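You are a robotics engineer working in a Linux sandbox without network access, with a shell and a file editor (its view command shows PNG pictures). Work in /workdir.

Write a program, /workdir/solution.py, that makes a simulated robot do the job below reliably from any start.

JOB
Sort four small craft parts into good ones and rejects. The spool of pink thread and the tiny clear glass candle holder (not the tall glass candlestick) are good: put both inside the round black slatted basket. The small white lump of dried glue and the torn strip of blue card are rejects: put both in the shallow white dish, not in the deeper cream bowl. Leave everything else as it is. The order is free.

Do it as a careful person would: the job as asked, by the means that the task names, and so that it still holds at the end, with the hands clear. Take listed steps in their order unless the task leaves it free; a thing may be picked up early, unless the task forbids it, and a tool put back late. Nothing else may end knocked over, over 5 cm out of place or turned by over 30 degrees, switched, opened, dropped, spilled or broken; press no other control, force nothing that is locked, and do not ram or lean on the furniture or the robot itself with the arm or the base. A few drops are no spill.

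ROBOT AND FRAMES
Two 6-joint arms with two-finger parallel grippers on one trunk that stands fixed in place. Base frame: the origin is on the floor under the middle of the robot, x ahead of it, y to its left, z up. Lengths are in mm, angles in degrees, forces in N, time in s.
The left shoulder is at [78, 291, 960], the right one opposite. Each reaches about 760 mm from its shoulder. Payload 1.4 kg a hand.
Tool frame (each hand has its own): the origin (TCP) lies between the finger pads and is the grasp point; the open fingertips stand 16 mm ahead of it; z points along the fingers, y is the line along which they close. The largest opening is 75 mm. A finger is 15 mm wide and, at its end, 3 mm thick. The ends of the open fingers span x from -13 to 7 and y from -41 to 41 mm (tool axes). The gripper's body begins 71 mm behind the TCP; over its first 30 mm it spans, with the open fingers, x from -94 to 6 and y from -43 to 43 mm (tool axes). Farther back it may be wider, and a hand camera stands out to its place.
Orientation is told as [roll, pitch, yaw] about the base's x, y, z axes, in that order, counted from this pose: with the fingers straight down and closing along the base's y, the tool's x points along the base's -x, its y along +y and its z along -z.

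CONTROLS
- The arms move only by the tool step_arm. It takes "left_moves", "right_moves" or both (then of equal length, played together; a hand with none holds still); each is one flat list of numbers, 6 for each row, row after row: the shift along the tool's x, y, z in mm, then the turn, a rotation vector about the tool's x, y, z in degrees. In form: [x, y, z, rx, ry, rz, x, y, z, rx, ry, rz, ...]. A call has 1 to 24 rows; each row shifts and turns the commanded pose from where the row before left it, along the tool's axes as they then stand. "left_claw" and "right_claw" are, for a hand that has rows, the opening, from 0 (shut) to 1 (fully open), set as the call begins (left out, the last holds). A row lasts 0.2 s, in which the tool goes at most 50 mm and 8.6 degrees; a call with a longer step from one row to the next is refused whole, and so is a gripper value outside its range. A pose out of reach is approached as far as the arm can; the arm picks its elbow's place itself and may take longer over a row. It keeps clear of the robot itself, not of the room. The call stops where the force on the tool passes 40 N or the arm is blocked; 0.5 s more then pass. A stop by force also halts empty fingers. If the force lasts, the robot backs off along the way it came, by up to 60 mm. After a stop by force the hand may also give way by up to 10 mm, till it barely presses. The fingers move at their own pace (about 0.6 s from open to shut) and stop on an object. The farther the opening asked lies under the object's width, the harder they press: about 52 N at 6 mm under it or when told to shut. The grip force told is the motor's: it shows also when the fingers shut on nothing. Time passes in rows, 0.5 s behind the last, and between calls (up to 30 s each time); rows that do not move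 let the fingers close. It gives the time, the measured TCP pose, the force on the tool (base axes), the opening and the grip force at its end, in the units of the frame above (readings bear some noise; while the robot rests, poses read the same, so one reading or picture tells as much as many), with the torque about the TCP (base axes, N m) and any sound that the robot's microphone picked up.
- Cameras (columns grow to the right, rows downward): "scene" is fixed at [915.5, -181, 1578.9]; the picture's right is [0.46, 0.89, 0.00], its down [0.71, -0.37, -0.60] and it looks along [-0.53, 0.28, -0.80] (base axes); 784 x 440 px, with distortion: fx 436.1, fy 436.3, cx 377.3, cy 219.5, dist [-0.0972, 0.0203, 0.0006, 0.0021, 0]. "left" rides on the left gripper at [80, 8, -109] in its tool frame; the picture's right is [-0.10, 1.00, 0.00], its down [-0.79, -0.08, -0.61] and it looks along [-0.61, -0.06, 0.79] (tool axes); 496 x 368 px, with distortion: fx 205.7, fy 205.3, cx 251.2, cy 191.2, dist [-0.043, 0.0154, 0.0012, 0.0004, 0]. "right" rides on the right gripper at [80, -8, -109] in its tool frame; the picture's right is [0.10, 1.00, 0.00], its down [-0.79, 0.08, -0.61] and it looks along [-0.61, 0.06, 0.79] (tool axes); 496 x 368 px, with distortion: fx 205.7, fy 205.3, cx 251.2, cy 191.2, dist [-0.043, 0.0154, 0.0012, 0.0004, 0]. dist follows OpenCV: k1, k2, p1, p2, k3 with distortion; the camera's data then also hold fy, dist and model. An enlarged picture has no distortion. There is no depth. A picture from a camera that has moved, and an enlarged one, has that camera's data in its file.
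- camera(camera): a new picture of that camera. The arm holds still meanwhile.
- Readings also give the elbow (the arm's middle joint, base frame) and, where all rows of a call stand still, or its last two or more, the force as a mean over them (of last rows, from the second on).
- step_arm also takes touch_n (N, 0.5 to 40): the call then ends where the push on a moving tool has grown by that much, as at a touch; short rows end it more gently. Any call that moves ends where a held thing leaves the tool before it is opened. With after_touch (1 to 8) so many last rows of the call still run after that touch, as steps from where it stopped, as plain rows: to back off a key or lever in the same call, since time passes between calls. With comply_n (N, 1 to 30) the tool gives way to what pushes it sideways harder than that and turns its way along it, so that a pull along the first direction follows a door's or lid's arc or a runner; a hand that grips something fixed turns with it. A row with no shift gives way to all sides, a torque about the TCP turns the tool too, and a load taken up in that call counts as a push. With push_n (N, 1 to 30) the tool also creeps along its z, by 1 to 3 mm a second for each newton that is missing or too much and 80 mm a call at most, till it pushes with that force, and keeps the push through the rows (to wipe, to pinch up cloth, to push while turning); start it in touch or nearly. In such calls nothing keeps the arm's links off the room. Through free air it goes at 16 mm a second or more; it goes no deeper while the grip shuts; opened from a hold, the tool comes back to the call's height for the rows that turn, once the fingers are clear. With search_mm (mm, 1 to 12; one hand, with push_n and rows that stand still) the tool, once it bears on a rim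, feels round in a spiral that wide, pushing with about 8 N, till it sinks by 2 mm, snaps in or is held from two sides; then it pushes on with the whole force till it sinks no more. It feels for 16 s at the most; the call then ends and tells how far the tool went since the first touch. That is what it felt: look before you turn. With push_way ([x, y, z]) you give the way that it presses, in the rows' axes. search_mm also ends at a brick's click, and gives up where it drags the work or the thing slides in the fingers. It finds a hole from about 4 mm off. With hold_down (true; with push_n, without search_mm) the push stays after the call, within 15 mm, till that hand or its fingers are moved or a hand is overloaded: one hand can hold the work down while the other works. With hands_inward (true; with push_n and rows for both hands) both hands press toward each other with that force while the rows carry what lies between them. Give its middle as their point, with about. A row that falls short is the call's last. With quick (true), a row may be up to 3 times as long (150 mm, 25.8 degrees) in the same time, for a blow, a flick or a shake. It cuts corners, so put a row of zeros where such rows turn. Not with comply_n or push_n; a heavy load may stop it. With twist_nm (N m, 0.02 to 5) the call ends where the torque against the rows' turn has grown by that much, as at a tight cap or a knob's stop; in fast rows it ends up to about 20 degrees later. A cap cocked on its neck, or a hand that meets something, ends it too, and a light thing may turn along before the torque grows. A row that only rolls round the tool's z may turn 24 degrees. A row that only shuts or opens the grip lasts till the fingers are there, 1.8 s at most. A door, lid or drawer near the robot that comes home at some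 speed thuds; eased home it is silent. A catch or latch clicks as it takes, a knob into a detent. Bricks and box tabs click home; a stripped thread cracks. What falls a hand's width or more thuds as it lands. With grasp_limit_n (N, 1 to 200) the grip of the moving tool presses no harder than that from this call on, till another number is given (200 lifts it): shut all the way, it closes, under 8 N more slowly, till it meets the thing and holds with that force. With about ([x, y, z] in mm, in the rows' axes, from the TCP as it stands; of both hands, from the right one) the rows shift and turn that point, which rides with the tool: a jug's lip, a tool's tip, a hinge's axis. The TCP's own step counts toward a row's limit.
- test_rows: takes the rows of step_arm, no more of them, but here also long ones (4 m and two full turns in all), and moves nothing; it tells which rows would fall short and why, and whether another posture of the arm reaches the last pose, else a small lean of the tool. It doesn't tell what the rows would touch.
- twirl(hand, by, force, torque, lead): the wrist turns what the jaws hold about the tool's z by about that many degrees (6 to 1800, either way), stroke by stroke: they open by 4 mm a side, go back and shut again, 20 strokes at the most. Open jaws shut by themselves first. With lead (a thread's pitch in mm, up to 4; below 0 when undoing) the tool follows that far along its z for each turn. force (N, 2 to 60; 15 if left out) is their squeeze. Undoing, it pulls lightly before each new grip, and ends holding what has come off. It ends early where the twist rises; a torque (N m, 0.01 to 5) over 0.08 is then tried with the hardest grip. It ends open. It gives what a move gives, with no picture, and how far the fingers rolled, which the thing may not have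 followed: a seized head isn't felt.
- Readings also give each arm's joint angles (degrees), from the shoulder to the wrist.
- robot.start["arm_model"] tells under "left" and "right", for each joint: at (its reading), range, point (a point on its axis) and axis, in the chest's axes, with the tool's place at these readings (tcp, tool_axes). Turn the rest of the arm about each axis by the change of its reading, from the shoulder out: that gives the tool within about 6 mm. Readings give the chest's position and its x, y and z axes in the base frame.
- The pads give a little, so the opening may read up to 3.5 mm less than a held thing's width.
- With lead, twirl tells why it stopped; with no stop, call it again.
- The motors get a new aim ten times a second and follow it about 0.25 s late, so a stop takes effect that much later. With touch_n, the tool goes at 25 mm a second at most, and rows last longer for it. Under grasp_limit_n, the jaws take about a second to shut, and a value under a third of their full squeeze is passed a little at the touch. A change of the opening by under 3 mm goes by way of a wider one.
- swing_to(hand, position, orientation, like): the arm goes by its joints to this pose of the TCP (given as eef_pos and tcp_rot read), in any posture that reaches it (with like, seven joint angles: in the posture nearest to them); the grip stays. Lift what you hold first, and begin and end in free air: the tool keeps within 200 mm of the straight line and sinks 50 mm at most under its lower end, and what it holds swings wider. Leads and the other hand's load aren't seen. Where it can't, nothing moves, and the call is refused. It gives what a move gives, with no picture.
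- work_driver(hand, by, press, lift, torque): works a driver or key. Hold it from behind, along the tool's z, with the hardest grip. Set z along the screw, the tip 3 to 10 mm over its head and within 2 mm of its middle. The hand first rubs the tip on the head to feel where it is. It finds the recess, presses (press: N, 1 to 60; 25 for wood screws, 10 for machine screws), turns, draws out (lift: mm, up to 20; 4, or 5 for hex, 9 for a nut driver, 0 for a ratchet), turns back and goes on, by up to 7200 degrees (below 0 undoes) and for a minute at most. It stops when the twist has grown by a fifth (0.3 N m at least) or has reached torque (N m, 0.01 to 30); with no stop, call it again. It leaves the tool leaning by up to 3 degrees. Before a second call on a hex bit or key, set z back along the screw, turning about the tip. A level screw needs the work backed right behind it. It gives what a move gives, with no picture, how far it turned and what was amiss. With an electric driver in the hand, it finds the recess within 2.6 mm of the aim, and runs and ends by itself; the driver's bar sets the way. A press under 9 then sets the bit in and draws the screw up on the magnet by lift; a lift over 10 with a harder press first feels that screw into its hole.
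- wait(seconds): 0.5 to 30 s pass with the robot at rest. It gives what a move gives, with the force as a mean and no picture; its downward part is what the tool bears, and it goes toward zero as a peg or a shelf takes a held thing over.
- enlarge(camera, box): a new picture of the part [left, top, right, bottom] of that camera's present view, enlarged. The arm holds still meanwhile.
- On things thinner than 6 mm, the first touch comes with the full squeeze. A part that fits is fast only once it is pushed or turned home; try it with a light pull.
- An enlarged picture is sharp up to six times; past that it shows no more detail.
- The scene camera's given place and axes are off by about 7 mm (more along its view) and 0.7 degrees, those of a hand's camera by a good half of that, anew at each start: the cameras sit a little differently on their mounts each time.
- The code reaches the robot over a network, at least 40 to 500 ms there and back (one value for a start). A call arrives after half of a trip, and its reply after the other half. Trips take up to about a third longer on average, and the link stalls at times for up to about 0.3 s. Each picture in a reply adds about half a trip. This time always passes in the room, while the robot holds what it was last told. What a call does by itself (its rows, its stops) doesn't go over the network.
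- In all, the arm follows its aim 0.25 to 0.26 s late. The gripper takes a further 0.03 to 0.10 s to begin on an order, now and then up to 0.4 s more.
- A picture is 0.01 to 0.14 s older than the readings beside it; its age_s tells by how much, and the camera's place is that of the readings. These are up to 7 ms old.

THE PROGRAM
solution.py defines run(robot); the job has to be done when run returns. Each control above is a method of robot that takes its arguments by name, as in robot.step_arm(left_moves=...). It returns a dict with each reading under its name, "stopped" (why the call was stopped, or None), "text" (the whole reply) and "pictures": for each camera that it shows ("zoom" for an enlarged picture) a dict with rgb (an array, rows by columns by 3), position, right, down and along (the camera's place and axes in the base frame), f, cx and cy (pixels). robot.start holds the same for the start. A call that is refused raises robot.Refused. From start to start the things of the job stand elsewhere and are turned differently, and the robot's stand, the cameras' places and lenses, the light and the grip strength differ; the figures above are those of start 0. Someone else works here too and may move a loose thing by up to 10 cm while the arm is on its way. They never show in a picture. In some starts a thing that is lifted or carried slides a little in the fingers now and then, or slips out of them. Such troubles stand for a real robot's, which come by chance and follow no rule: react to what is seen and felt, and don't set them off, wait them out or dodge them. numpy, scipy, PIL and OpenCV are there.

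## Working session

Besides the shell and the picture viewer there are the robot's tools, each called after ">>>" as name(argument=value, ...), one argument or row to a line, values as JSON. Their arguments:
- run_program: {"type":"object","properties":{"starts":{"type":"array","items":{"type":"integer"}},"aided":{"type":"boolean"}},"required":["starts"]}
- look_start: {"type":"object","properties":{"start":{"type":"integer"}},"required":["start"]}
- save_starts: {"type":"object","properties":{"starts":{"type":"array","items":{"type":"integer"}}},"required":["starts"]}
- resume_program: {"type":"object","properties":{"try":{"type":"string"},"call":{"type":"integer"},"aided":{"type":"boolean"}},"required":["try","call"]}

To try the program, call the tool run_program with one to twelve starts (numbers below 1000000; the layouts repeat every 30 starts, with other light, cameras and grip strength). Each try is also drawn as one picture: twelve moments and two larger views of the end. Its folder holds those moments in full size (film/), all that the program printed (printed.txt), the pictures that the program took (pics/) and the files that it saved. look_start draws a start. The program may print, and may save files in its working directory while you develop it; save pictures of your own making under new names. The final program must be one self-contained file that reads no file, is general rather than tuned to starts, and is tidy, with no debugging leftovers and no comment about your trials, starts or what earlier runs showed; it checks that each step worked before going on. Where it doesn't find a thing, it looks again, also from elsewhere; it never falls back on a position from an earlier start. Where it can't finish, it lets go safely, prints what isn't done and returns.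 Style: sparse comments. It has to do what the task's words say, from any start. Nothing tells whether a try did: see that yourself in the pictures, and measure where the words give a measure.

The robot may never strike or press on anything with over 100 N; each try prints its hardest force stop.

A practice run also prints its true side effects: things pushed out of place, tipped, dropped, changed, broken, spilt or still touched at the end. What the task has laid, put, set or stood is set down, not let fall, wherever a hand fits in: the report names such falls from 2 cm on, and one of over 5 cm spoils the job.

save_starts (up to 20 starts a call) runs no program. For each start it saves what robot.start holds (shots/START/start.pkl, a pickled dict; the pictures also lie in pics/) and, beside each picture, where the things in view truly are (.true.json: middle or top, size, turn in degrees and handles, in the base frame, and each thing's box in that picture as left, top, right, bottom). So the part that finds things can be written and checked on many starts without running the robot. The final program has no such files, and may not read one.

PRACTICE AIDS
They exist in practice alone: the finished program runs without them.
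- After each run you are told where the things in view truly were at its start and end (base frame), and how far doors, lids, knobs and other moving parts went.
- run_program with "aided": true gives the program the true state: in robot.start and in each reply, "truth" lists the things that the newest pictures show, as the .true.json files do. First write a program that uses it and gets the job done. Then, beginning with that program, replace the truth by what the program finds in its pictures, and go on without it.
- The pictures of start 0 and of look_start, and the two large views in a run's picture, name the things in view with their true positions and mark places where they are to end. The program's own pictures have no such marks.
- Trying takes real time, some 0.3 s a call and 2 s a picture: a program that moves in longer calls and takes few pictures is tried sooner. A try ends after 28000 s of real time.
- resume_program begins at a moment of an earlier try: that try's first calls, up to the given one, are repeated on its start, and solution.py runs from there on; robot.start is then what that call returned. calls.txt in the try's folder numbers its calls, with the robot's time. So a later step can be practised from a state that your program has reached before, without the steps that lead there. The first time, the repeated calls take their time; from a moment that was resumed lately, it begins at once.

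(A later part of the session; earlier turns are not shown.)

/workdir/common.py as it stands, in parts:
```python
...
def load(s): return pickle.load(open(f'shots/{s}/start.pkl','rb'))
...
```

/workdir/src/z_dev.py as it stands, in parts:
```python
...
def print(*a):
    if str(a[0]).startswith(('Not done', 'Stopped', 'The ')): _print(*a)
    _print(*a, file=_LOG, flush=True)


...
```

View /workdir/runs/067_start345/film.png

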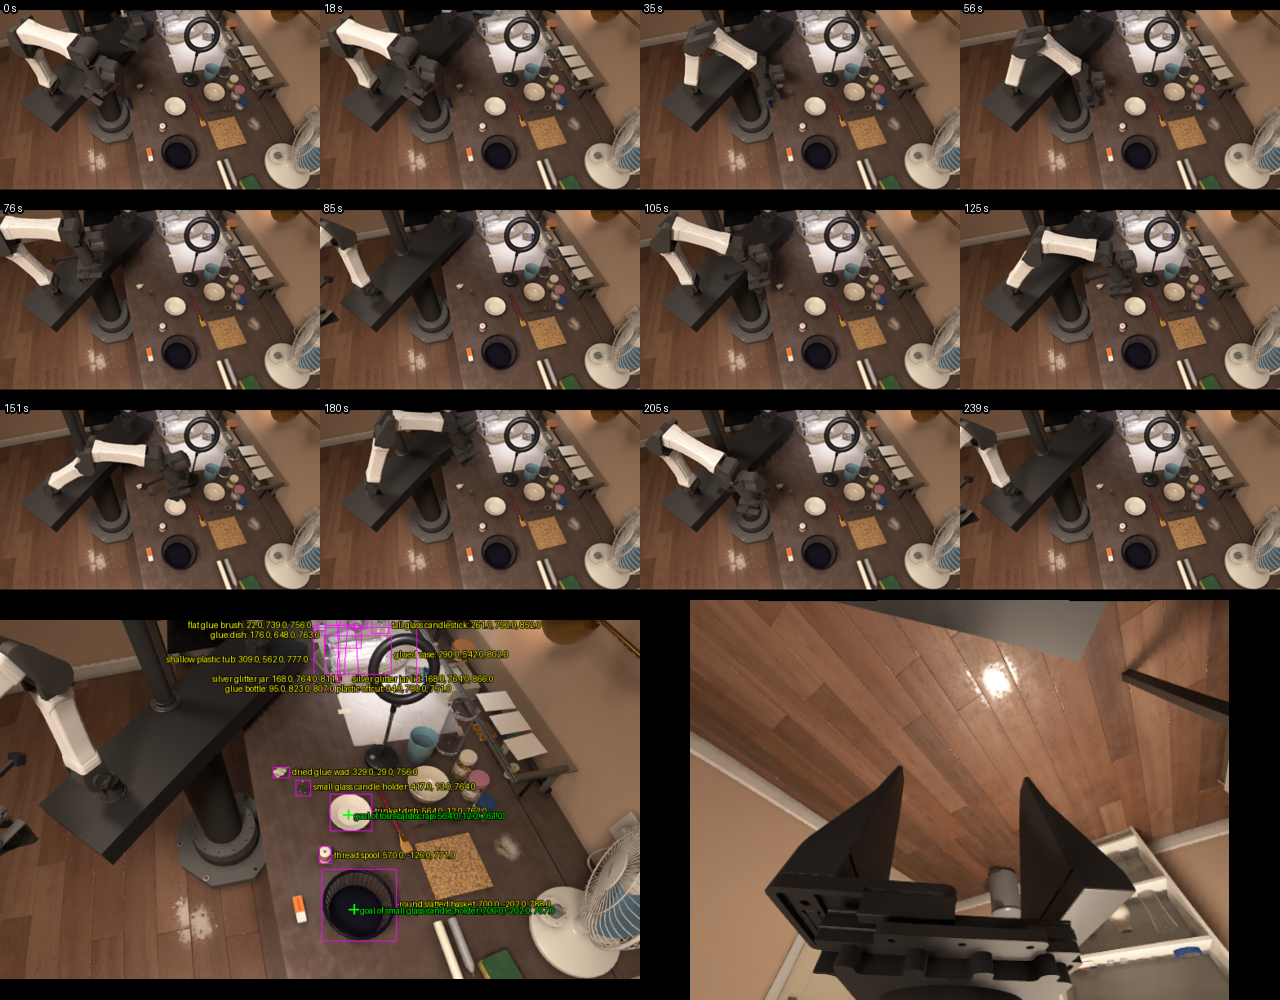

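View /workdir/runs/067_start345/pics/018_right.png

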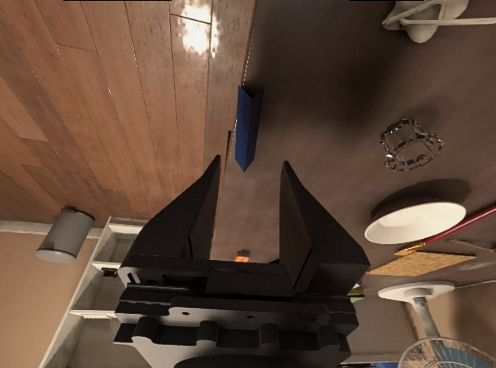

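```bash
cd /workdir && cat src/a_geometry.py src/e_plan.py
```

```text
"""Sorts four craft parts: spool and candle holder into the basket, glue lump and card into the dish."""
import copy

import cv2
import numpy as np
from scipy.optimize import least_squares
from scipy.spatial.transform import Rotation

TABLE = 750.0
UP = np.array([0.0, 0.0, 1.0])
DOWN = np.diag([-1.0, 1.0, -1.0])

GOALS = {"glass": "basket", "spool": "basket", "card": "dish", "glue": "dish"}
LOW_PARTS = ("card", "glue")
SIGNS = {"glass": "busy", "spool": "pink", "card": "blue", "glue": "pale"}
LEAST_SCORE = {"glass": 0.52, "spool": 0.6, "card": 0.62, "glue": 0.69}
SHADED_SCORE = {"glass": 0.5, "spool": 0.4, "card": 0.4, "glue": 0.4}
LEAST_AREA = {"glass": 65, "spool": 130, "card": 300, "glue": 350}
OPENING = {"spool": 54, "glass": 56, "card": 42, "glue": 64}
SQUEEZE = {"spool": 18, "glass": 18, "card": 3, "glue": 14}
WIDTH = {"spool": (21, 46), "glass": (22, 38), "card": (6, 21), "glue": (26, 46)}
REACH = {"part": 780, "dish": 750, "basket": 850}
HIGH_LOOK, LOW_LOOK = 70, 34
SHOVE = 95

# Openings at which the fingers meet an upright card: high on its slopes, and at its feet.
CARD_SLOPE, CARD_FOOT = 10.5, (15.5, 18.5)

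# Places for the hand camera to search, as radius and bearing from the arm's base.
STATIONS = ((560, 35), (560, 15), (420, 15), (420, 37), (420, 59), (560, 55), (690, 30), (700, 12))

# Grip height on the part and its place ahead of the TCP, each for a near and a far goal.
GRIP_AT = {"spool": ((32, 40), (2, 4)), "glass": ((23, 28), (2, 7)),
           "card": ((5, 5), (11, 11)), "glue": ((5, 5), (10, 10))}

# Container walls as (radius, height) of foot and rim, and their half thickness.
WALLS = {"basket": ((59.5, 4.0), (77.0, 72.7), 3.3), "dish": ((32.0, 5.0), (54.0, 23.0), 1.0)}

UPPER_ARM, FOREARM, WRIST, HAND, HAND_OFFSET, SHOULDER_OFFSET = 264.0, 252.2, 73.8, 166.7, 44.0, 20.0
ELBOW_ZERO = 13.8
FULL_GAP = 75.0
CAMERA = np.array([80.0, -8.0, -109.0])
TRUNK_FRONT, TRUNK_TOP = 196.0, 880.0
SCALE = 1.5


def turn(degrees):
    return Rotation.from_rotvec(degrees, degrees=True).as_matrix()


def rotvec(matrix):
    return Rotation.from_matrix(matrix).as_rotvec(degrees=True)


def attitude(heading, tilt, lean=0.0):
    """Tool axes with the fingers tilted from straight down toward the heading, and leant to its left."""
    angles = np.stack(np.broadcast_arrays(heading, lean, -np.asarray(tilt)), -1)
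    return Rotation.from_euler("ZXY", angles, degrees=True).as_matrix() @ DOWN


def level(degrees):
    a = np.radians(degrees)
    return np.stack([np.cos(a), np.sin(a), 0 * a], -1)


def bearing(v):
    return np.degrees(np.arctan2(v[..., 1], v[..., 0]))


def wrap(angle, period=360):
    return (angle + period / 2) % period - period / 2


def norm(v):
    return np.linalg.norm(v, axis=-1)


def ramp(values, low, high):
    return np.clip((values - low) / (high - low), 0, 1)


def grid(*axes):
    return [a.ravel().astype(float) for a in np.meshgrid(*axes, indexing="ij")]


def alike(a, b):
    return norm(a[0] - b[0]) < 20 and norm(rotvec(a[1] @ b[1].T)) < 14


def carried(p, R, points):
    return p[..., None, :] + points @ np.swapaxes(R, -1, -2)


def revolve(profile, n=24):
    return np.vstack([r * level(np.arange(n) * 360 / n) + z * UP for r, z in profile])


def lay(spool):
    return spool[:, [2, 0, 1]] + [-21.5, 0, 14]


BALL = revolve([(0.5, -0.87), (0.87, -0.5), (1, 0), (0.87, 0.5), (0.5, 0.87), (0, 1)], 10)
SPOOL = [revolve([(r, low), (r, high)]) for r, low, high in ((12.5, 4, 39), (14, 0, 4), (14, 39, 43))]

# The glue lump as balls (x, y, z, radius) and strings; it is gripped securely only across its y.
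LOBES = np.array([(3, 11, 8, 5), (7.5, -11.5, 6.5, 5), (-6.5, -4.5, 2.5, 8), (-9, 8.5, 4.5, 6),
                  (5.5, 0, 3.5, 9), (-11.5, 1, 3, 5), (-1, -9, 4.5, 4)])
STRINGS = np.array([[(15, -1, 12.5), (-17.5, 18, 20)], [(20, -3.5, 7.5), (2, -4, 18.5)]])
OVERTURNED = np.diag([1, -1, -1]) @ turn([0, 15, 0])

SHAPES = {
    "spool": revolve([(14, 0), (14, 43)]),
    "glass": revolve([(13.5, 0), (16, 28)]),
    "glue": revolve([(12, 0), (17, 6), (10, 16)], 16),
    "card": np.array([(x, y, z) for x in np.linspace(-34.5, 34.5, 7) for y, z in ((-9, 0), (9, 0), (0, 17.5))]),
    "dish": revolve([(32, 0), (54.8, 22.7), (54.1, 24)], 72),
    "basket": revolve([(59.2, 0), (60.4, 12.5), (76.8, 68.2), (77.3, 70.2), (76.3, 72.4), (74.3, 73.2)], 72),
}


class Thing:
    def __init__(self, kind, xy, yaw=0.0, lying=False, floor=0.0, score=1.0):
        self.kind, self.yaw, self.lying, self.score = kind, yaw, lying, score
        self.at = np.array([xy[0], xy[1], TABLE + floor])
        self.shape = lay(SHAPES[kind]) if lying and kind == "spool" else SHAPES[kind]
        self.over_rim = None

    def points(self, body=None):
        return carried(self.at, turn(self.yaw * UP), self.shape if body is None else body)

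    def holds(self, other):
        return norm((other.at - self.at)[:2]) < WALLS[self.kind][1][0] - 6

    def surface(self, points):
        """Height of a container's inside under the points."""
        (r0, z0), (r1, z1), thickness = WALLS[self.kind]
        return TABLE + np.interp(norm((points - self.at)[..., :2]) + 2 * thickness, [r0, r1], [z0, z1])

    def distance(self, points):
        d = points - self.at
        if self.kind in WALLS:
            (r0, z0), (r1, z1), thickness = WALLS[self.kind]
            r, z = np.hypot(d[..., 0], d[..., 1]) - r0, d[..., 2] - z0
            t = np.clip((r * (r1 - r0) + z * (z1 - z0)) / ((r1 - r0) ** 2 + (z1 - z0) ** 2), 0, 1)
            wall = np.hypot(r - t * (r1 - r0), z - t * (z1 - z0))
            beneath = (z < z1 - z0) & (z * (r1 - r0) < r * (z1 - z0)) & (r > 0)
            return np.where(beneath, np.maximum(r - (r1 - r0), -wall), wall) - thickness
        length, radius, height = self.shape.max(0)
        along = np.maximum(np.abs(d @ level(self.yaw)) - (length - radius), 0)
        beside, over = np.hypot(along, d @ level(self.yaw + 90)) - radius, d[..., 2] - height
        return np.where(np.minimum(beside, over) > 0, np.hypot(beside, over), np.maximum(beside, over))


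def finger_points(gap, side):
    points = []
    for s in np.arange(0, 73, 4.8):
        back = max(-5 - 1.15 * s, -94)
        for x in np.linspace(7, back, 2 + int(s // 25)):
            for y in (0, np.interp(s, [0, 26, 56, 72], [3, 7.5, 20, 26])):
                points.append((x, side * (gap / 2 + y), 16 - s))
    return np.array(points)


def body_points(gap):
    return np.column_stack(grid([-94, -45, 7], np.linspace(-1, 1, 7) * max(43, gap / 2 + 26), [-56, -72, -90]))


def hand_points(gap):
    camera = np.column_stack(grid([73, 85, 97], [-18, 2], [-129, -117, -104]))
    stalk = np.column_stack(grid(np.arange(-10, 75, 12), [-8], [-114]))
    wrist = revolve([(32, -120), (36, -170)], 8) - [HAND_OFFSET, 0, 0]
    return np.vstack([finger_points(gap, -1), finger_points(gap, 1), body_points(gap), camera, stalk, wrist])


def clearance(points, obstacles):
    gaps = [thing.distance(points).min(-1) for thing in obstacles]
    return np.min(gaps + [np.full(points.shape[:-2], 1e3)], axis=0)


def cheapest(cost, penalty):
    """The candidate with the least sum of both; the dear penalty is worked out only as far as needed."""
    best, least = None, np.inf
    order = np.argsort(cost)
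    for start in range(0, len(order), 200):
        batch = order[start:start + 200]
        if cost[batch[0]] >= least:
            break
        total = cost[batch] + penalty(batch)
        if total.min() < least:
            best, least = batch[total.argmin()], total.min()
    return best


def crowding(p, R, gap, obstacles, wanted):
    """Penalty for a hand that comes down to these poses with less room than wanted."""
    points = carried(p, R, hand_points(gap))
    room = np.min([clearance(points + lift * UP, obstacles) for lift in (0, 25)], axis=0)
    room = np.minimum(room, points[:, hand_points(gap)[:, 2] < -50, 2].min(1) - TABLE - 12)
    return np.where(room < 0.3 * wanted, np.inf, 25 * np.maximum(1 - room / wanted, 0) ** 2)


def plan_grasp(arm, part, obstacles, goal, failed=(), last=None):
    """Pose and opening with which to take the part, leaning as far as the reach to its goal calls for.

    It shuns the attitudes that have failed, and keeps to the last pose where it can. A card that is hemmed in or
    leans on a rim is taken near its free end.
    """
    outward = bearing(part.at - arm.base)
    distance = norm((goal.at - arm.base)[:2])
    far, shallow = ramp(distance, 590, 680), ramp(distance, 650, 690) * (len(failed) < 3)
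    gaps = OPENING[part.kind] - np.array([0, 10])
    height, ahead = (np.interp(shallow, [0, 1], v) for v in GRIP_AT["glue" if part.lying else part.kind])
    if goal.kind == "dish" or part.lying:
        freedom, ends = 50 if part.kind == "glue" else 30, [0, -23, 23] if part.kind == "card" else [0]
        skew, flip, tilt, lean, gap, end = grid(np.linspace(-1, 1, 11), [0, 180], np.arange(0, 51, 5),
                                                np.arange(-30, 31, 5), gaps, ends)
        heading, at = part.yaw + flip + freedom * skew, part.at + end[:, None] * level(part.yaw)
        cost = 4 * np.abs(skew) + 11 * skew ** 2 + 0.9 * np.abs(lean) + 0.15 * np.abs(tilt - 12 - 13 * far)
        cost += np.abs(end)
    else:
        swing, tilt, lean, gap, extra = grid(np.arange(-100, 101, 10), np.arange(0, 61, 5), np.arange(-20, 21, 10),
                                             gaps, [0, 5])
        heading, ahead, at = outward + swing, ahead + extra[:, None], part.at
        cost = 0.6 * np.abs(lean) + 0.25 * np.abs(tilt - 22 - 23 * far) + 2 * extra
    cost += 0.04 * np.abs(wrap(heading - outward)) + 0.4 * (gaps[0] - gap)
    R = attitude(heading, tilt, lean)
    if last is not None:
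        cost += np.clip(norm(rotvec(R @ last[1].T)) - 3, 0, 10)
    cost += sum(5 * (norm(rotvec(R @ other.T)) < 14) for other in failed)
    p = at + height * UP - ahead * R[..., 2]
    x_up, y_up, z_up = R[:, 2].T
    lowest = p[:, 2] + 16 * z_up + np.minimum(7 * x_up, -5 * x_up) - (gap / 2 + 3) * np.abs(y_up)
    rise = np.maximum(part.at[2] + 1 - lowest, 0)
    p[:, 2] += rise
    cost[~arm.reaches(p, R, slack=1) | (rise > 8)] = np.inf
    cost += 8 * ~arm.reaches(p, R, slack=5)
    swept = np.vstack([finger_points(g, side) for g in np.arange(WIDTH[part.kind][0], gaps[0], 9) for side in (-1, 1)])

    def penalty(i):
        wide, slim = (crowding(p[i], R[i], g, obstacles, 11) for g in gaps)
        aligned = carried(part.at, turn(heading[i, None] * UP), part.shape)  # as the closing fingers turn it
        total = np.where(gap[i] == gaps[0], wide, slim) + 2 * np.maximum(6 - clearance(aligned, obstacles), 0)
        return np.where(clearance(carried(p[i], R[i], swept), obstacles) < 2, np.inf, total)

    best = cheapest(cost, penalty)
    return None if best is None else (p[best], R[best], gap[best])


def plan_stroke(arm, start, shifts, obstacles):
    """Pose and shift with which the shut fingertips go from one of the starts along the shift that belongs to it."""
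    way, side, tilt, lean = grid(range(len(start)), np.arange(-180, 180, 15), np.arange(0, 56, 5),
                                 np.arange(-30, 31, 10))
    shift = shifts[way.astype(int)]
    R = attitude(bearing(shift) + side, tilt, lean)
    p = start[way.astype(int)] - 16 * R[..., 2]
    cost = 0.1 * tilt + 0.2 * np.abs(lean) + 0.2 * np.abs(np.abs(side) - 90) + 0.3 * norm(p + shift - arm.base)
    cost[~(arm.reaches(p, R) & arm.reaches(p + shift, R))] = np.inf

    def penalty(i):
        stroke = np.hstack([carried(p[i] + s * shift[i], R[i], hand_points(0)) for s in np.linspace(0, 1, 7)])
        room = clearance(stroke, obstacles)
        return np.where(room < -8, np.inf, crowding(p[i], R[i], 0, obstacles, 11) + 0.5 * np.maximum(8 - room, 0) ** 2)

    best = cheapest(cost, penalty)
    return None if best is None else (p[best], R[best], shift[best])


def plan_shove(arm, part, obstacles, goal):
    """The stroke over the table that slides a hemmed-in part to where it can be gripped."""
    behind = part.shape[:, 0].max() + 15

    def frees(way):
        track = part.at + np.arange(-behind, SHOVE, 5)[:, None] * way
        if any(norm(track - o.at).min() < WALLS[o.kind][1][0] - 9 for o in obstacles if o.kind in WALLS):
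            return False
        ends = (Thing(part.kind, part.at + (SHOVE - lag) * way, part.yaw, part.lying) for lag in (25, 40))
        return all(clearance(end.points(), obstacles) > -7 and plan_grasp(arm, end, obstacles, goal) for end in ends)

    ways = np.array(list(filter(frees, level(part.yaw + np.arange(0, 360, 180 if part.kind == "card" else 30)))))
    return plan_stroke(arm, part.at - behind * ways + 5 * UP, SHOVE * ways, obstacles) if len(ways) else None


def plan_sweep(arm, dish, side, obstacles):
    """The stroke just over the rim of the dish that brings in what lies on it at that bearing."""
    rim, top = WALLS["dish"][1]
    ways = level(side)[None]
    return plan_stroke(arm, dish.at + (rim + 40) * ways + (top + 10) * UP, -64 * ways, obstacles)


def plan_release(arm, held, upright, gap, goal, obstacles, blocked, earlier=None):
    """The pose that sets the held points down in the container as low and as upright as the reach allows.

    It shuns the blocked spots. Also gives the search's parameters; handed in as `earlier`, they are only refined.
    """
    outward = bearing(goal.at - arm.base)
    facing = bearing(upright[:, 1]) - 90
    rng = np.random.default_rng(0)
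    middle, scales = ([-10, 0, 0, 5, 10], (1.0, 0.4, 0.15)) if earlier is None else (earlier, (0.12,))
    sorted_parts = [thing for thing in obstacles if thing is not goal and goal.holds(thing)]
    others = [thing for thing in obstacles if thing not in sorted_parts]
    fingers = np.vstack([finger_points(gap, -1), finger_points(gap, 1)])
    aside = 0 if sorted_parts else 12
    off_wall, apart = (9, 14) if goal.kind == "basket" else (6, 6)
    resting = goal.surface(goal.at) + (held @ upright[2]).mean() - (held @ upright[2]).min()
    plan = None
    for scale in scales:
        x = middle + scale * rng.normal(size=(6000, 5)) * [22, 22, 45, 14, 16]
        x[0], x[:, 4] = middle, np.maximum(x[:, 4], 0)
        out, left, swing, tilt, lift = x.T
        R = turn(tilt[:, None] * level(outward - 90)) @ turn((outward + swing - facing)[:, None] * UP) @ upright
        spot = goal.at + out[:, None] * level(outward) + left[:, None] * level(outward + 90)
        p = spot - (R @ held.mean(0))
        points = carried(p, R, held)
        rise = (goal.surface(points) - points[..., 2]).max(1) + lift
        p, points = p + rise[:, None] * UP, points + rise[:, None, None] * UP
        fall = points[..., 2].mean(1) - resting
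        sideways = np.abs(((spot - goal.at) * R[..., 1]).sum(1))
        cost = fall + 2 * np.maximum(fall - 35, 0) + 0.25 * np.abs(tilt) + 0.04 * np.abs(swing)
        cost += 0.8 * np.maximum(aside - sideways, 0) + 0.05 * np.hypot(out, left)
        cost += 0.4 * np.maximum(2 * aside - np.hypot(out, left), 0) * (goal.kind == "basket")
        cost += sum(0.7 * np.maximum(25 - norm((spot - other)[:, :2]), 0) for other in blocked)
        rim = WALLS[goal.kind][1][0] - norm((points - goal.at)[..., :2]).max(1)
        cost += 0.2 * np.maximum(14 - rim, 0) ** 2
        cost[~arm.reaches(p, R, slack=2) | (rim < 7)] = np.inf

        def penalty(i):
            inside = np.concatenate([points[i], carried(p[i], R[i], fingers)], axis=1)
            beside = np.clip(1 - clearance(inside, sorted_parts) / apart, 0, 2)
            return crowding(p[i], R[i], gap, others, off_wall) + 1.3 * apart * beside ** 2

        best = cheapest(cost, penalty)
        if best is not None:
            middle, plan = x[best], (p[best], R[best], x[best])
    return plan


def route(arm, goal, body, obstacles, pace):
    """A path to the pose that keeps the given points of the hand over everything on the way."""
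    path = [arm.commanded()] + arm.arc(arm.commanded(), goal, pace)
    points = carried(np.array([p for p, _ in path]), np.array([R for _, R in path]), body)
    lifts = np.maximum(TABLE + 60 - points[..., 2].min(1), 0)
    for _ in range(15):
        lifts += 8 * (clearance(points + lifts[:, None, None] * UP, obstacles) < 28)
    steps = np.arange(len(path))
    lifts = (lifts - 0.5 * pace * np.maximum(np.abs(steps[:, None] - steps) - 1, 0)).max(1)
    return [arm.above(p, R, lift) for (p, R), lift in zip(path, lifts)] + [goal]
```

```bash
cd /workdir && cat src/d_find.py src/d_parts.py src/z_dev.py; ls; ls shots | head -50
```

```text
def peaks(spots, score, count, apart):
    """The best spots that lie at least so far apart."""
    chosen = []
    score = score.copy()
    while len(chosen) < count and len(score) and score.max() > 0:
        chosen.append(score.argmax())
        score[norm(spots - spots[chosen[-1]]) < apart] = 0
    return chosen


def find_container(view, kind, spots):
    """The container among these spots of the table whose outline and colour fit best, or None."""
    radius, height = WALLS[kind][1]
    ring = level(np.arange(0, 360, 7.5))
    spots = view.overlooks(spots)
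    if not len(spots):
        return None
    relief = blur(view.relief(kind, np.median(norm(spots - view.position))), 1.0)
    inner, outer = (view.project(spots[:, None] + r * ring + height * UP) for r in (radius - 5, radius + 6))
    fall = np.clip(sample(relief, inner) - sample(relief, outer), -0.2, 0.3)
    score = (fall * (sample(view.clear, inner) * sample(view.clear, outer) > 0.99)).mean(1)
    found = []
    for i in peaks(spots, score - 0.07, 4, 40):
        thing = Thing(kind, spots[i])
        _, _, slides, match = fit_containers(view, thing.at, [thing], [0.01] * 6 + [5, 5])
        thing.at += slides[0]
        thing.score = match[0] + 2 * score[i]
        if match[0] < 0.7:
            continue
        if kind == "dish":
            inside = view.project(thing.at + revolve([(45, 15), (25, 5)]))
            colours = sample(view.rgb, inside)[sample(view.clear, inside) > 0.99]
            red, _, blue = (np.median(colours, axis=0) if len(colours) else np.zeros(3)) + 10.0
            thing.score += np.log(blue / 200) + 2 * min(np.log(blue / red), -0.15)
        if thing.score > 0.3:
            found.append(thing)
    return max(found, key=lambda thing: thing.score, default=None)


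def channels(patch):
    return np.log(blur(patch.rgb.astype(np.float32), 0.8) + 8).transpose(2, 0, 1)


def glitter(image, usable):
    """Fine detail that runs in all directions, as the facets of glass show it."""
    detail = blur(np.abs(image - blur(image, 2.5)), 1.2)
    grain = np.percentile(detail[usable], 30) if usable.any() else 1.0
    detail = ramp(detail, 1.5 * grain + 0.003, 3 * grain + 0.04) * usable
    angle = 2 * np.arctan2(*np.gradient(image))
    cos, sin, total = (blur(np.float32(detail * v), 3.5 * SCALE) for v in (np.cos(angle), np.sin(angle), 1))
    return detail * ramp(np.hypot(cos, sin) / (total + 0.01), 0.85, 0.55)


def cues(patch):
    """For each sign of a part, how strongly each pixel shows it."""
    red, green, blue = channels(patch)
    seen = patch.clear > 0
    grey = np.where(seen, patch.rgb[..., 1], np.median(patch.rgb[..., 1][seen])).astype(np.uint8)
    light = green - np.log(cv2.medianBlur(grey, 85) + np.float32(8))
    foreign = (np.hypot(red - green - 0.22, blue - green + 0.14) > 0.21) | (light > 0.5) | (light < -0.9)
    solid = cv2.morphologyEx(np.uint8(foreign | ~seen), cv2.MORPH_OPEN, disc(2.5 * SCALE))
    bare = (cv2.dilate(solid, disc(3 * SCALE)) == 0) & seen
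    signs = {
        "pink": ramp(red + blue - 2 * green, 0.3, 0.5) * ramp(red - green, 0.3, 0.45) * ramp(red - green, 1.1, 0.9),
        "blue": ramp(blue - red, -0.15, 0.1) * ramp(red, 5.4, 5.1),
        "pale": ramp(light, 0.1, 0.5) * ramp(red - green, 0.42, 0.3) * ramp(blue - green, 0.1, 0),
        "thin": ramp(cv2.morphologyEx(green, cv2.MORPH_TOPHAT, disc(4)), 0.03, 0.2),
        "busy": np.where(bare, glitter(green, bare), 0.3),
    }
    signs = {name: np.float32(np.where(seen, image, 0.3)) for name, image in signs.items()}
    return signs | {"vivid": np.float32(ramp(red - green, 0.45, 0.55) * seen)}


def around(mask, near, far):
    distance = cv2.distanceTransform(1 - mask, cv2.DIST_L2, 3) / SCALE
    return np.uint8((distance > near) & (distance < far))


def pattern(patch, part):
    """What a part shows in a patch, as terms of weight, sign and mask."""
    def mask(*bodies):
        return patch.mask(*map(part.points, bodies))

    def contrast(weight, sign, inside, near=0.5, far=6):
        return [(weight, sign, inside), (-weight, sign, around(inside, near, far))]

    if part.kind == "card":
        return contrast(1, "blue", mask(part.shape), far=9)
    if part.kind == "spool":
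        thread, *ends = (lay(body) if part.lying else body for body in SPOOL)
        end = mask(min(ends, key=lambda body: norm(part.points(body).mean(0) - patch.position)))
        return contrast(0.8, "pink", mask(thread) & ~end, far=9) + [(0.25, "pale", end)]
    if part.kind == "glue":
        lobes = [lobe[:3] + lobe[3] * BALL for lobe in LOBES]
        if part.lying:
            whole = mask(*(lobe @ OVERTURNED + 12 * UP for lobe in lobes))
            terms = contrast(0.93, "pale", whole)
        else:
            strings = mask(*(np.vstack([a + 0.6 * BALL, b + 0.6 * BALL]) for a, b in STRINGS))
            whole = strings | mask(*lobes)
            terms = contrast(0.7, "pale", whole) + contrast(0.7, "thin", strings, 0.7, 3)
        return terms + [(-1.2, "vivid", around(whole, 0, 7))]
    whole = mask(revolve([(14.5, 0), (17.5, 27)]))
    rim, foot = (mask(revolve([(r, z)])) - mask(revolve([(r - 4.5, z)])) for r, z in ((17.5, 26), (14.5, 2)))
    return [(0.6, "busy", whole), (0.7, "busy", rim | foot), (-1.3, "busy", around(whole, 1, 8)), (-0.6, "pale", whole)]


def fit_part(view, guess, turns, lying=False):
    """The part's best place within about 15 mm of the guess, scored by how well it matches there."""
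    middle = guess.at + guess.shape[:, 2].mean() * UP
    patch = view.patch(middle, 130 if guess.kind == "card" else 110)
    best = Thing(guess.kind, guess.at, score=0)
    if patch.clear.mean() < 0.2:
        return best
    signs, trim = cues(patch), int(15 * SCALE)

    def mean(image, mask):
        mask = np.float32(mask[trim:-trim, trim:-trim])
        return cv2.matchTemplate(image, mask, cv2.TM_CCORR) / max(mask.sum(), 150)

    for yaw in turns:
        part = Thing(guess.kind, guess.at, yaw, lying, guess.at[2] - TABLE)
        score = sum(weight * mean(signs[sign], mask) for weight, sign, mask in pattern(patch, part))
        _, part.score, _, where = cv2.minMaxLoc(score)
        part.at = part.at + patch.ground(patch.centre + where - trim, middle[2]) - middle
        best = part if part.score > best.score else best
    return best


def match_part(view, guess, handled=False):
    """The part near the guess, in the turn and posture that match best."""
    turns = np.arange(0, 360, 5) if guess.kind == "glue" else np.arange(0, 180, 10)
    part = fit_part(view, guess, turns if guess.kind in LOW_PARTS else [0])
    if guess.kind == "spool" or guess.kind == "glue" and handled:
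        lying = fit_part(view, guess, turns, lying=True)
        part = lying if lying.score > part.score + 0.03 else part
    fine = np.arange(-4, 5, 2) if guess.kind in LOW_PARTS or part.lying else np.zeros(1)
    return fit_part(view, part, part.yaw + fine, part.lying)


def find_parts(view, kind, spots, handled=False):
    """Every likely sighting of that part at these spots of the table."""
    spots = view.overlooks(spots)
    spots = spots[sample(view.clear, view.project(spots + 12 * UP)) > 0.99]
    if len(spots) < 20:
        return []
    plan = view.patch((spots.min(0) + spots.max(0)) / 2 + 12 * UP, np.ptp(spots, axis=0).max() + 60, along=-UP)
    shown = cv2.resize(cues(plan)[SIGNS[kind]], None, fx=0.25, fy=0.25, interpolation=cv2.INTER_AREA)
    score = sample(blur(shown, 2 * SCALE) - 0.7 * blur(shown, 6 * SCALE), plan.project(spots + 12 * UP) / 4)
    return [match_part(view, Thing(kind, spots[i]), handled) for i in peaks(spots, score - 0.17, 5, 35)]


def overhang(view, dish):
    """The share of the card that is seen beyond the rim of the dish, and its bearing unless that is next to none."""
    rim, top = WALLS["dish"][1]
    middle = dish.at + top * UP
    plan = view.patch(middle, 200, along=-UP)
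    blue = cv2.morphologyEx(np.uint8(cues(plan)["blue"] > 0.5), cv2.MORPH_OPEN, disc(1.5 * SCALE))
    _, labels = cv2.connectedComponents(blue)
    within = plan.mask(dish.points(revolve([(rim + 2, top)], 72))) > 0
    card = labels == np.bincount(labels[within], blue[within]).argmax()
    beyond = np.argwhere(card & ~within)[:, ::-1]
    share = len(beyond) / card.sum()
    return share, bearing(plan.ground(beyond.mean(0), middle[2]) - middle) if share > 0.03 else None


def find_inside(view, kind, container):
    """The part as it lies in the container that is its goal, or None."""
    (foot, floor), (rim, top), _ = WALLS[container.kind]
    patch = view.patch(container.at + 15 * UP, 170)
    inside = patch.mask(container.points(revolve([(rim - 7, top)]))) * np.uint8(patch.clear)
    bottom = inside & patch.mask(container.points(revolve([(foot - 2, floor), (foot - 2, floor + 6)])))
    if bottom.sum() < 500:
        return None
    signs, (red, green, blue) = cues(patch), channels(patch)
    red, warm = blur(red, 0.8), blur(red - blue, 0.8)

    def beside(other):
        return 1 - cv2.dilate(cv2.morphologyEx(np.uint8(other), cv2.MORPH_OPEN, disc(2 * SCALE)), disc(4 * SCALE))

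    spool = np.uint8((signs["pink"] > 0.5) | (red > np.median(red[bottom > 0]) + 1.2))
    if kind == "glass":
        sparkle = cv2.morphologyEx(red, cv2.MORPH_TOPHAT, disc(5 * SCALE))
        shown = (sparkle + warm - np.median(warm[bottom > 0])) * bottom * beside(spool)
    elif kind == "spool":
        shown = cv2.erode(spool, disc(3.5 * SCALE)) * inside
    elif kind == "glue":
        shown = glitter(green, inside * beside(signs["blue"] > 0.5) > 0)
    else:
        shown = signs["blue"] * cv2.dilate(inside, disc(5 * SCALE))
    shown = cv2.morphologyEx(np.uint8(shown > 0.5), cv2.MORPH_CLOSE, disc(3 * SCALE))
    window = disc((SHAPES[kind][:, 0].max() + 3) * SCALE)
    _, area, _, where = cv2.minMaxLoc(blur(cv2.filter2D(shown / SCALE ** 2, -1, window), SCALE))
    if area < LEAST_AREA[kind]:
        return None
    part = Thing(kind, patch.ground(np.array(where), TABLE + floor + SHAPES[kind][:, 2].mean()), floor=floor)
    if kind in ("card", "spool"):
        part = match_part(view, part)
    if kind == "card":
        share, part.over_rim = overhang(view, container)
        return part if share < 0.45 else None
    return part if container.holds(part) else None


import pickle, traceback, time as _time
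np.set_printoptions(precision=1, suppress=True, linewidth=220, legacy='1.25')
NAMES = dict(spool='thread spool', glass='small glass candle holder', glue='dried glue wad', card='torn card scrap', dish='trinket dish', basket='round slatted basket')
TRUTH, VIEWS, JOB = {}, [], []
_print = print


def print(*a):
    if str(a[0]).startswith(('Not done', 'Stopped', 'The ')): _print(*a)
    _print(*a, file=_LOG, flush=True)


class Spy:
    def __init__(s, robot):
        s.r, s.start, s.Refused, s.n = robot, robot.start, robot.Refused, 0
        s.take(robot.start)

    def take(s, reply):
        for t in reply.get('truth', []):
            old = TRUTH.get(t['name'])
            held = JOB and JOB[0].load is not None and t['name'] == NAMES.get(JOB[0].kind)
            if old and 'centre' in t and norm(np.array(t['centre']) - old['centre']) > 4 and not held:
                print('  MOVED', t['name'], old['centre'], t['centre'], 'call', s.n)
            elif old and t['name'] in (NAMES['dish'], NAMES['basket'], 'ring light') and (t['centre'] != old['centre'] or t['tilt'] > 1):
                print('  NUDGE', t['name'], np.array(t['centre']) - old['centre'], 'yaw', t['yaw'] - old['yaw'], 'tilt', t['tilt'], 'call', s.n)
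            TRUTH[t['name']] = t
        if reply.get('stopped'):
            print('  STOP call', s.n, reply['stopped'])
        if 'out of reach' in reply.get('text', ''):
            print('  SHORT call', s.n, [l for l in reply['text'].splitlines() if 'out of reach' in l][0][60:300], reply.get('right_joint angles'))
        return reply

    def __getattr__(s, name):
        def call(**kw):
            s.n += 1
            return s.take(getattr(s.r, name)(**kw))
        return call


def offset():
    job = JOB[0]
    d = [(job.things[k].at - TRUTH[NAMES[k]]['centre']) * [1, 1, 0] for k in WALLS if k in job.things and NAMES[k] in TRUTH]
    return np.zeros(3) if not d else min(d, key=norm) if norm(d[0] - d[-1]) > 12 else np.mean(d, 0)


def show(part):
    if part is None: return 'none'
    t = TRUTH.get(NAMES[part.kind]); s = '%s %.2f at %s yaw %d%s' % (part.kind, part.score, part.at[:2].round(), part.yaw, ' lying' * part.lying)
    if t:
        s += ' err %s' % (part.at - t['centre'] - offset())[:2]
        if part.kind in ('card', 'glue'): s += ' eyaw %d' % wrap(part.yaw - t['yaw'] - 110 * (part.kind == 'glue'), 180)
    return s


def state(tag):
    job = JOB[0]; a = job.arm; q, Q = a.pose(); st = a.state; t = TRUTH.get(NAMES.get(job.kind))
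    tips = carried(q, Q, np.vstack([finger_points(a.gap, 1), finger_points(a.gap, -1)]))[:, 2].min() - TABLE
    print('  %-7s #%d' % (tag, job.robot.n), 'tips %.1f' % tips, 'cmd', a.commanded()[0] - q, 'F', np.array(st['right_wrist_force']), 'gap', a.gap, st['right_grip_force'],
          *(('obj(tool)', (t['centre'] + offset() - q) @ Q, 'z', t['centre'][2], 'tilt', t['tilt']) if t else ()))


def keep(tag, view, kind):
    job = JOB[0]
    if any(v['view']['rgb'] is view.rgb for v in VIEWS[-3:]): return
    d = dict(view.__dict__); d['clear'] = np.uint8(d['clear'])
    VIEWS.append(dict(view=d, tag=tag, truth=copy.deepcopy(TRUTH), offset=offset(), args=(kind,), kind=job.kind, held=job.load is not None, sorted=set(job.sorted),
                      things={k: (t.at.copy(), t.yaw, t.lying, t.score) for k, t in job.things.items()}, call=job.robot.n, pose=job.arm.pose(), gap=job.arm.gap))


def hook(owner, name, before=None, after=None):
    get, put = (owner.get, owner.__setitem__) if isinstance(owner, dict) else (lambda n: getattr(owner, n), lambda n, v: setattr(owner, n, v))
    f = get(name)
    def g(*a, **k):
        if before: before(*a, **k)
        r = f(*a, **k)
        if after: after(r, *a, **k)
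        return r
    put(name, g)


def _pick(job, kind):
    job.kind = kind; print('PICK', kind, job.arm.state['time'], show(job.things[kind]))
def _plan(r, arm, part, *a):
    if r is None: print('! no grasp plan', show(part))
    else:
        q = arm.joints(*r[:2])[0]; print('  plan tilt %d yaw %d roll %d gap %d r %d' % (q[3], q[4], q[5], r[2], norm((part.at - arm.base)[:2])), 'skew %d' % wrap(bearing(r[1][:, 1]) - 90 - part.yaw, 180))
def _spot(r, job, kind):
    print('  spot' if r else '! lost', show(job.things.get(kind)), '(close %s)' % LAST[0])
LAST = ['']
def _match(r, view, guess, *a):
    if view.f[0] > 300 and view.position[2] < 1200: LAST[0] = '%.2f' % r.score; keep('close', view, guess.kind)
def _look(r, job):
    keep('hand', r[0], None); print('  look #%d' % job.robot.n, r[1], 'twist', job.arm.twist, 'shift', job.arm.shift - offset(), 'mounts', len(job.mounts))
def _sight(r, job, view, kind, spots):
    keep('sight', view, kind)
    for p in r: print('  sight', show(p))
def _inside(r, view, kind, c):
    keep('inside', view, kind); print('  inside' if r else '! not inside', kind, show(r))
def _follow(r, job, view, *a, **k):
    if r and not k and job.robot.n > 1: print('! follow #%d' % job.robot.n, 'scene' if view.position[2] > 1200 else 'hand', [show(job.things[k]) for k in WALLS if k in job.things])

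G = globals()
hook(Job, 'pick', _pick, lambda r, *a: state('picked' if r else '! failed'))
hook(G, 'plan_grasp', None, _plan)
hook(G, 'plan_release', None, lambda r, arm, held, up, gap, goal, *a: print('  fall %d' % (carried(r[0], r[1], held)[:, 2].mean() - goal.surface(goal.at) - (held @ up[2]).mean() + (held @ up[2]).min()), r[2]) if r else print('! no release plan'))
hook(G, 'match_part', None, _match)
hook(G, 'find_inside', None, _inside)
hook(G, 'overhang', None, lambda r, *a: print('! share %.2f' % r[0]) if r[0] > 0.01 else None)
hook(Arm, 'ease', None, lambda r, a, *w: w or state('! flap'))
hook(Job, 'spot', None, _spot)
hook(Job, 'look', None, _look)
hook(Job, 'sight', None, _sight)
hook(Job, 'follow', None, _follow)
hook(Job, 'survey', lambda job, kinds: print('SURVEY', list(kinds)))
hook(Job, 'look_over', lambda job, t: print('OVER', t))
hook(Job, 'peer', None, lambda r, job, kind: print('! peer', kind, r))
hook(Job, 'settle', None, lambda r, job, goal: state('settled'))
hook(Job, 'shove', None, lambda r, job, *a: state('! shoved'))
hook(G, 'plan_shove', None, lambda r, arm, part, *a: print('! shove plan', r and (r[2], r[0] + 16 * r[1][:, 2] - part.at, arm.joints(*r[:2])[0][3:])))
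hook(Job, 'sweep', lambda job, k: (setattr(job, 'kind', 'card'), print('! sweep', round(k.over_rim))), lambda r, job, *a: state('! swept'))
hook(G, 'plan_sweep', None, lambda r, arm, *a: print('  sweep plan', r and (r[2], arm.joints(*r[:2])[0][3:])))
hook(Arm, 'steer', None, lambda r, a, p, R, **k: k.get('pace') == 4 and state('stroke'))
hook(Job, 'put_back', lambda job: state('! putback'))
hook(Job, 'lower', None, lambda r, *a: state('lowered' if r else '! notlowered'))
hook(Arm, 'grip', None, lambda r, a, gap, *x, **k: gap < 9.5 and state('shut'))
hook(Arm, 'squeeze', None, lambda r, a, *g: r and state('! eased'))
hook(Arm, 'land', None, lambda r, a: (setattr(a, 'n0', getattr(a, 'n0', 0) + 1), state('landed')))
hook(Arm, 'steer', None, lambda r, a, p, R, **k: JOB[0].load is not None and print('    steer #%d' % a.robot.n, 'miss', a.pose()[0] - p, 'z %.0f' % (p[2] - TABLE), 'cmd', a.commanded()[0] - a.pose()[0], 'F', np.array(a.state['right_wrist_force']), 'room %.1f' % clearance(carried(*a.pose(), hand_points(a.gap)), [JOB[0].things[GOALS[JOB[0].kind]]])))
hook(Arm, 'descend', None, lambda r, a, p, R, h, *x: r or state('! heldup %s' % (h,)))
hook(Job, '__init__', None, lambda r, job, robot: (JOB.append(job), setattr(job, 'kind', None)))
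_run = run


def run(robot):
    global _LOG
    _LOG = open('dev.txt', 'w')
    try:
        _run(Spy(robot))
    except Exception:
        traceback.print_exc(file=__import__('sys').stdout); print(traceback.format_exc())
    pickle.dump(VIEWS, open('views.pkl', 'wb'))
    print('end cpu %d' % _time.process_time())
P.pkl
__pycache__
a1.py
bb.sh
brief.py
build.py
c_glass_down.png
c_glass_hover.png
c_glass_zoom.png
c_glue_down.png
c_glue_hover.png
c_glue_zoom.png
calib.py
common.py
crops.py
dev.py
downpics.py
e.py
ed.py
endpics.py
exp_card.py
exp_wad.py
fing.py
fitwad.py
lay.py
lay2.py
lib.py
mont.py
o.png
o1.png
o2.png
o_glass.png
o_glue.png
pics
plan_new.txt
plan_old.txt
post.pkl
prof.py
r_card.py
r_drop.py
r_glue.py
r_last.py
r_probe.py
r_rim.py
r_spool.py
r_tip.py
reg.pkl
runs
shots
show.py
slip.pkl
solution.py
solution_024.bak
solution_030.bak
solution_036.bak
solution_046.bak
solution_050.bak
solution_058.bak
src
src_050
src_058
src_066
start0
summ.py
t.py
t2.py
t_bare.py
t_card.py
t_cont.py
t_cover.py
t_cover2.py
t_end.py
t_find.py
t_fit.py
t_flip.py
t_glob.py
t_gluestat.py
t_hem.py
t_in.py
t_in2.py
t_in3.py
t_lean.py
t_miss.py
t_near.py
t_near2.py
t_ni.py
t_over.py
t_part.py
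t_plan.py
t_plan2.py
t_post.py
t_post2.py
t_reg.py
t_reg0.py
t_settle.py
t_shape.py
t_slip.py
tiles.py
v
v1.py
v2.py
v3.py
v4.py
v5.py
v6.py
v7.py
v8.py
w_card.png
w_glass.png
w_glue.png
w_spool.png
x_slip.py
0
1
10
100
101
102
103
104
105
106
107
108
109
11
110
111
112
113
114
115
116
117
118
119
12
120
121
122
123
124
125
126
127
128
129
13
130
131
132
133
134
139
14
15
16
169
17
18
19
199
```

```bash
cd /workdir && cat lib.py | head -60; ls shots/15 shots/15/pics; python3 - <<'E'
import json
d=json.load(open('shots/15/pics/000_scene.true.json'))
print(type(d)); 
for t in (d if isinstance(d,list) else d.get('things',d)): print(t)
E
```

```text
import glob,pickle,sys,time
exec(''.join(open(f).read() for f in sorted(glob.glob('/workdir/src/*.py')) if 'z_dev' not in f))
np.set_printoptions(precision=1, suppress=True, linewidth=220, legacy='1.25')
NAMES = dict(spool='thread spool', glass='small glass candle holder', glue='dried glue wad', card='torn card scrap', dish='trinket dish', basket='round slatted basket')
def views(r):
    V=pickle.load(open(f'/workdir/runs/{r}/views.pkl','rb'))
    for v in V:
        w=View.__new__(View); w.__dict__.update(v['view']); w.clear=np.float32(w.clear); v['view']=w
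    return V
import os
def allruns(*pre): return [r for r in sorted(os.listdir('/workdir/runs')) if os.path.exists(f'/workdir/runs/{r}/views.pkl') and r[:3] not in('010','014','015') and (not pre or r[:3] in pre)]
shots/15:
pics
start.pkl

shots/15/pics:
000_left.json
000_left.png
000_left.true.json
000_right.json
000_right.png
000_right.true.json
000_scene.json
000_scene.png
000_scene.true.json
<class 'dict'>
{'name': 'thread spool', 'centre': [570.0, -126.0, 771.0], 'size': [28.0, 28.0, 43.0], 'yaw': 106.0, 'tilt': 0, 'foot_top_z': [750.0, 793.0], 'box': [351, 258, 366, 284]}
{'name': 'round slatted basket', 'centre': [700.0, -202.0, 788.0], 'size': [161.0, 161.0, 76.0], 'yaw': 117.0, 'tilt': 0, 'foot_top_z': [750.0, 826.0], 'box': [258, 271, 351, 360]}
{'name': 'small glass candle holder', 'centre': [417.0, 13.0, 764.0], 'size': [32.0, 30.0, 28.0], 'yaw': -118.0, 'tilt': 0, 'foot_top_z': [750.0, 778.0], 'box': [421, 214, 439, 233]}
{'name': 'dried glue wad', 'centre': [329.0, 29.0, 756.0], 'size': [34.0, 40.0, 20.0], 'yaw': 161.0, 'tilt': 19, 'foot_top_z': [738.0, 774.0], 'box': [427, 195, 445, 206]}
{'name': 'trinket dish', 'centre': [564.0, 12.0, 762.0], 'size': [110.0, 110.0, 24.0], 'yaw': -138.0, 'tilt': 0, 'foot_top_z': [750.0, 774.0], 'box': [402, 251, 458, 294]}
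{'name': 'torn card scrap', 'centre': [347.0, -91.0, 759.0], 'size': [69.0, 18.0, 18.0], 'yaw': 142.0, 'tilt': 0, 'foot_top_z': [750.0, 767.0], 'box': [372, 193, 397, 214]}
{'name': 'ring light', 'centre': [549.0, 215.0, 955.0], 'size': [109.0, 158.0, 411.0], 'yaw': -45.0, 'tilt': 0, 'foot_top_z': [750.0, 1161.0], 'box': [510, 83, 630, 298]}
{'name': 'ring light key', 'centre': [528.0, 203.0, 772.0], 'handles': [[528.0, 203.0, 774.0]], 'moves': 'slides', 'axis': [0.0, 0.0, -1.0], 'now': -0.0, 'shut_open': [0.0, 2.0], 'box': [522, 261, 530, 267]}
{'name': 'eraser', 'centre': [589.0, -267.0, 756.0], 'size': [62.0, 22.0, 12.0], 'yaw': -45.0, 'tilt': 0, 'foot_top_z': [750.0, 762.0], 'box': [270, 267, 303, 291]}
```

```bash
cd /workdir && python3 - <<'E'
import json,glob,numpy as np,pickle
N=dict(spool='thread spool', glass='small glass candle holder', glue='dried glue wad', card='torn card scrap', dish='trinket dish', basket='round slatted basket')
import os
rows=[]
for s in sorted(map(int,os.listdir('shots'))):
    T={}
    for c in('left','right','scene'):
        try:
            d=json.load(open(f'shots/{s}/pics/000_{c}.true.json'))
        except: continue
        for t in d['things']: T[t['name']]=t
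    if s>=30 and s%30 not in(15,): continue
    rl=T.get('ring light'); er=T.get('eraser')
    yaw=(rl or er)['yaw']+90
    n=np.array([np.cos(np.radians(yaw)),np.sin(np.radians(yaw))])
    ref=np.array(rl['centre'][:2])@n if rl else np.nan
    print(s,'n',yaw,'ring',round(ref), {k:round(np.array(T[v]['centre'][:2])@n-ref+540) for k,v in N.items() if v in T}, 'eraser', er and round(np.array(er['centre'][:2])@n-ref+540))
E
```

```text
0 n 45.0 ring 590 {'spool': 280, 'glass': 226, 'glue': 249, 'card': 238, 'dish': 411, 'basket': 417} eraser 227
1 n 45.0 ring 540 {'spool': 207, 'glass': 276, 'glue': 220, 'card': 221, 'dish': 411, 'basket': 418} eraser None
2 n 45.0 ring 591 {'spool': 405, 'glass': 297, 'glue': 287, 'card': 191, 'dish': 348, 'basket': 376} eraser None
3 n 45.0 ring 590 {'spool': 237, 'glass': 321, 'glue': 194, 'card': 267, 'dish': 379, 'basket': 361} eraser 227
4 n 45.0 ring 541 {'spool': 240, 'glass': 222, 'glue': 306, 'card': 276, 'dish': 416, 'basket': 417} eraser 227
5 n 45.0 ring 541 {'spool': 230, 'glass': 393, 'glue': 188, 'card': 221, 'dish': 350, 'basket': 367} eraser 227
6 n 45.0 ring 541 {'spool': 295, 'glass': 234, 'glue': 242, 'card': 239, 'dish': 385, 'basket': 417} eraser 227
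7 n 45.0 ring 541 {'spool': 239, 'glass': 300, 'glue': 309, 'card': 286, 'dish': 418, 'basket': 416} eraser 227
8 n 45.0 ring 591 {'spool': 239, 'glass': 226, 'glue': 229, 'card': 264, 'dish': 409, 'basket': 361} eraser 227
9 n 45.0 ring 591 {'spool': 283, 'glass': 285, 'glue': 197, 'card': 208, 'dish': 417, 'basket': 416} eraser 227
10 n 45.0 ring 590 {'spool': 306, 'glass': 330, 'glue': 213, 'card': 252, 'dish': 417, 'basket': 385} eraser 227
11 n 45.0 ring 641 {'spool': 367, 'glass': 287, 'glue': 216, 'card': 205, 'dish': 339, 'basket': 416} eraser 227
12 n 45.0 ring 590 {'spool': 249, 'glass': 322, 'glue': 305, 'card': 207, 'dish': 418, 'basket': 365} eraser 227
13 n 45.0 ring 541 {'spool': 208, 'glass': 265, 'glue': 321, 'card': 231, 'dish': 415, 'basket': 417} eraser None
14 n 45.0 ring 590 {'spool': 365, 'glass': 305, 'glue': 286, 'card': 256, 'dish': 417, 'basket': 357} eraser 227
15 n 45.0 ring 540 {'spool': 314, 'glass': 304, 'glue': 253, 'card': 181, 'dish': 407, 'basket': 352} eraser 227
16 n 45.0 ring 590 {'spool': 283, 'glass': 387, 'glue': 203, 'card': 182, 'dish': 335, 'basket': 375} eraser 227
17 n 45.0 ring 590 {'spool': 277, 'glass': 367, 'glue': 243, 'card': 280, 'dish': 338, 'basket': 361} eraser 227
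18 n 45.0 ring 540 {'spool': 207, 'glass': 297, 'glue': 295, 'card': 194, 'dish': 365, 'basket': 344} eraser None
19 n 45.0 ring 641 {'spool': 261, 'glass': 268, 'glue': 227, 'card': 199, 'dish': 365, 'basket': 417} eraser None
20 n 45.0 ring 590 {'spool': 339, 'glass': 314, 'glue': 203, 'card': 235, 'dish': 417, 'basket': 360} eraser 227
21 n 45.0 ring 590 {'spool': 429, 'glass': 254, 'glue': 278, 'card': 223, 'dish': 349, 'basket': 410} eraser 227
22 n 45.0 ring 641 {'spool': 365, 'glass': 283, 'glue': 219, 'card': 239, 'dish': 334, 'basket': 417} eraser 227
23 n 45.0 ring 591 {'spool': 306, 'glass': 352, 'glue': 219, 'card': 229, 'dish': 417, 'basket': 416} eraser 227
24 n 45.0 ring 641 {'spool': 389, 'glass': 255, 'glue': 308, 'card': 275, 'dish': 417, 'basket': 375} eraser None
25 n 45.0 ring 590 {'spool': 186, 'glass': 427, 'glue': 276, 'card': 358, 'dish': 417, 'basket': 386} eraser None
26 n 45.0 ring 591 {'spool': 193, 'glass': 284, 'glue': 322, 'card': 228, 'dish': 407, 'basket': 359} eraser None
27 n 45.0 ring 591 {'spool': 303, 'glass': 192, 'glue': 241, 'card': 220, 'dish': 408, 'basket': 416} eraser 227
28 n 45.0 ring 641 {'spool': 221, 'glass': 273, 'glue': 201, 'card': 292, 'dish': 408, 'basket': 417} eraser None
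29 n 45.0 ring 641 {'spool': 280, 'glass': 324, 'glue': 264, 'card': 237, 'dish': 346, 'basket': 386} eraser 227
105 n 45.0 ring 540 {'spool': 314, 'glass': 304, 'glue': 253, 'card': 181, 'dish': 407, 'basket': 352} eraser 227
```

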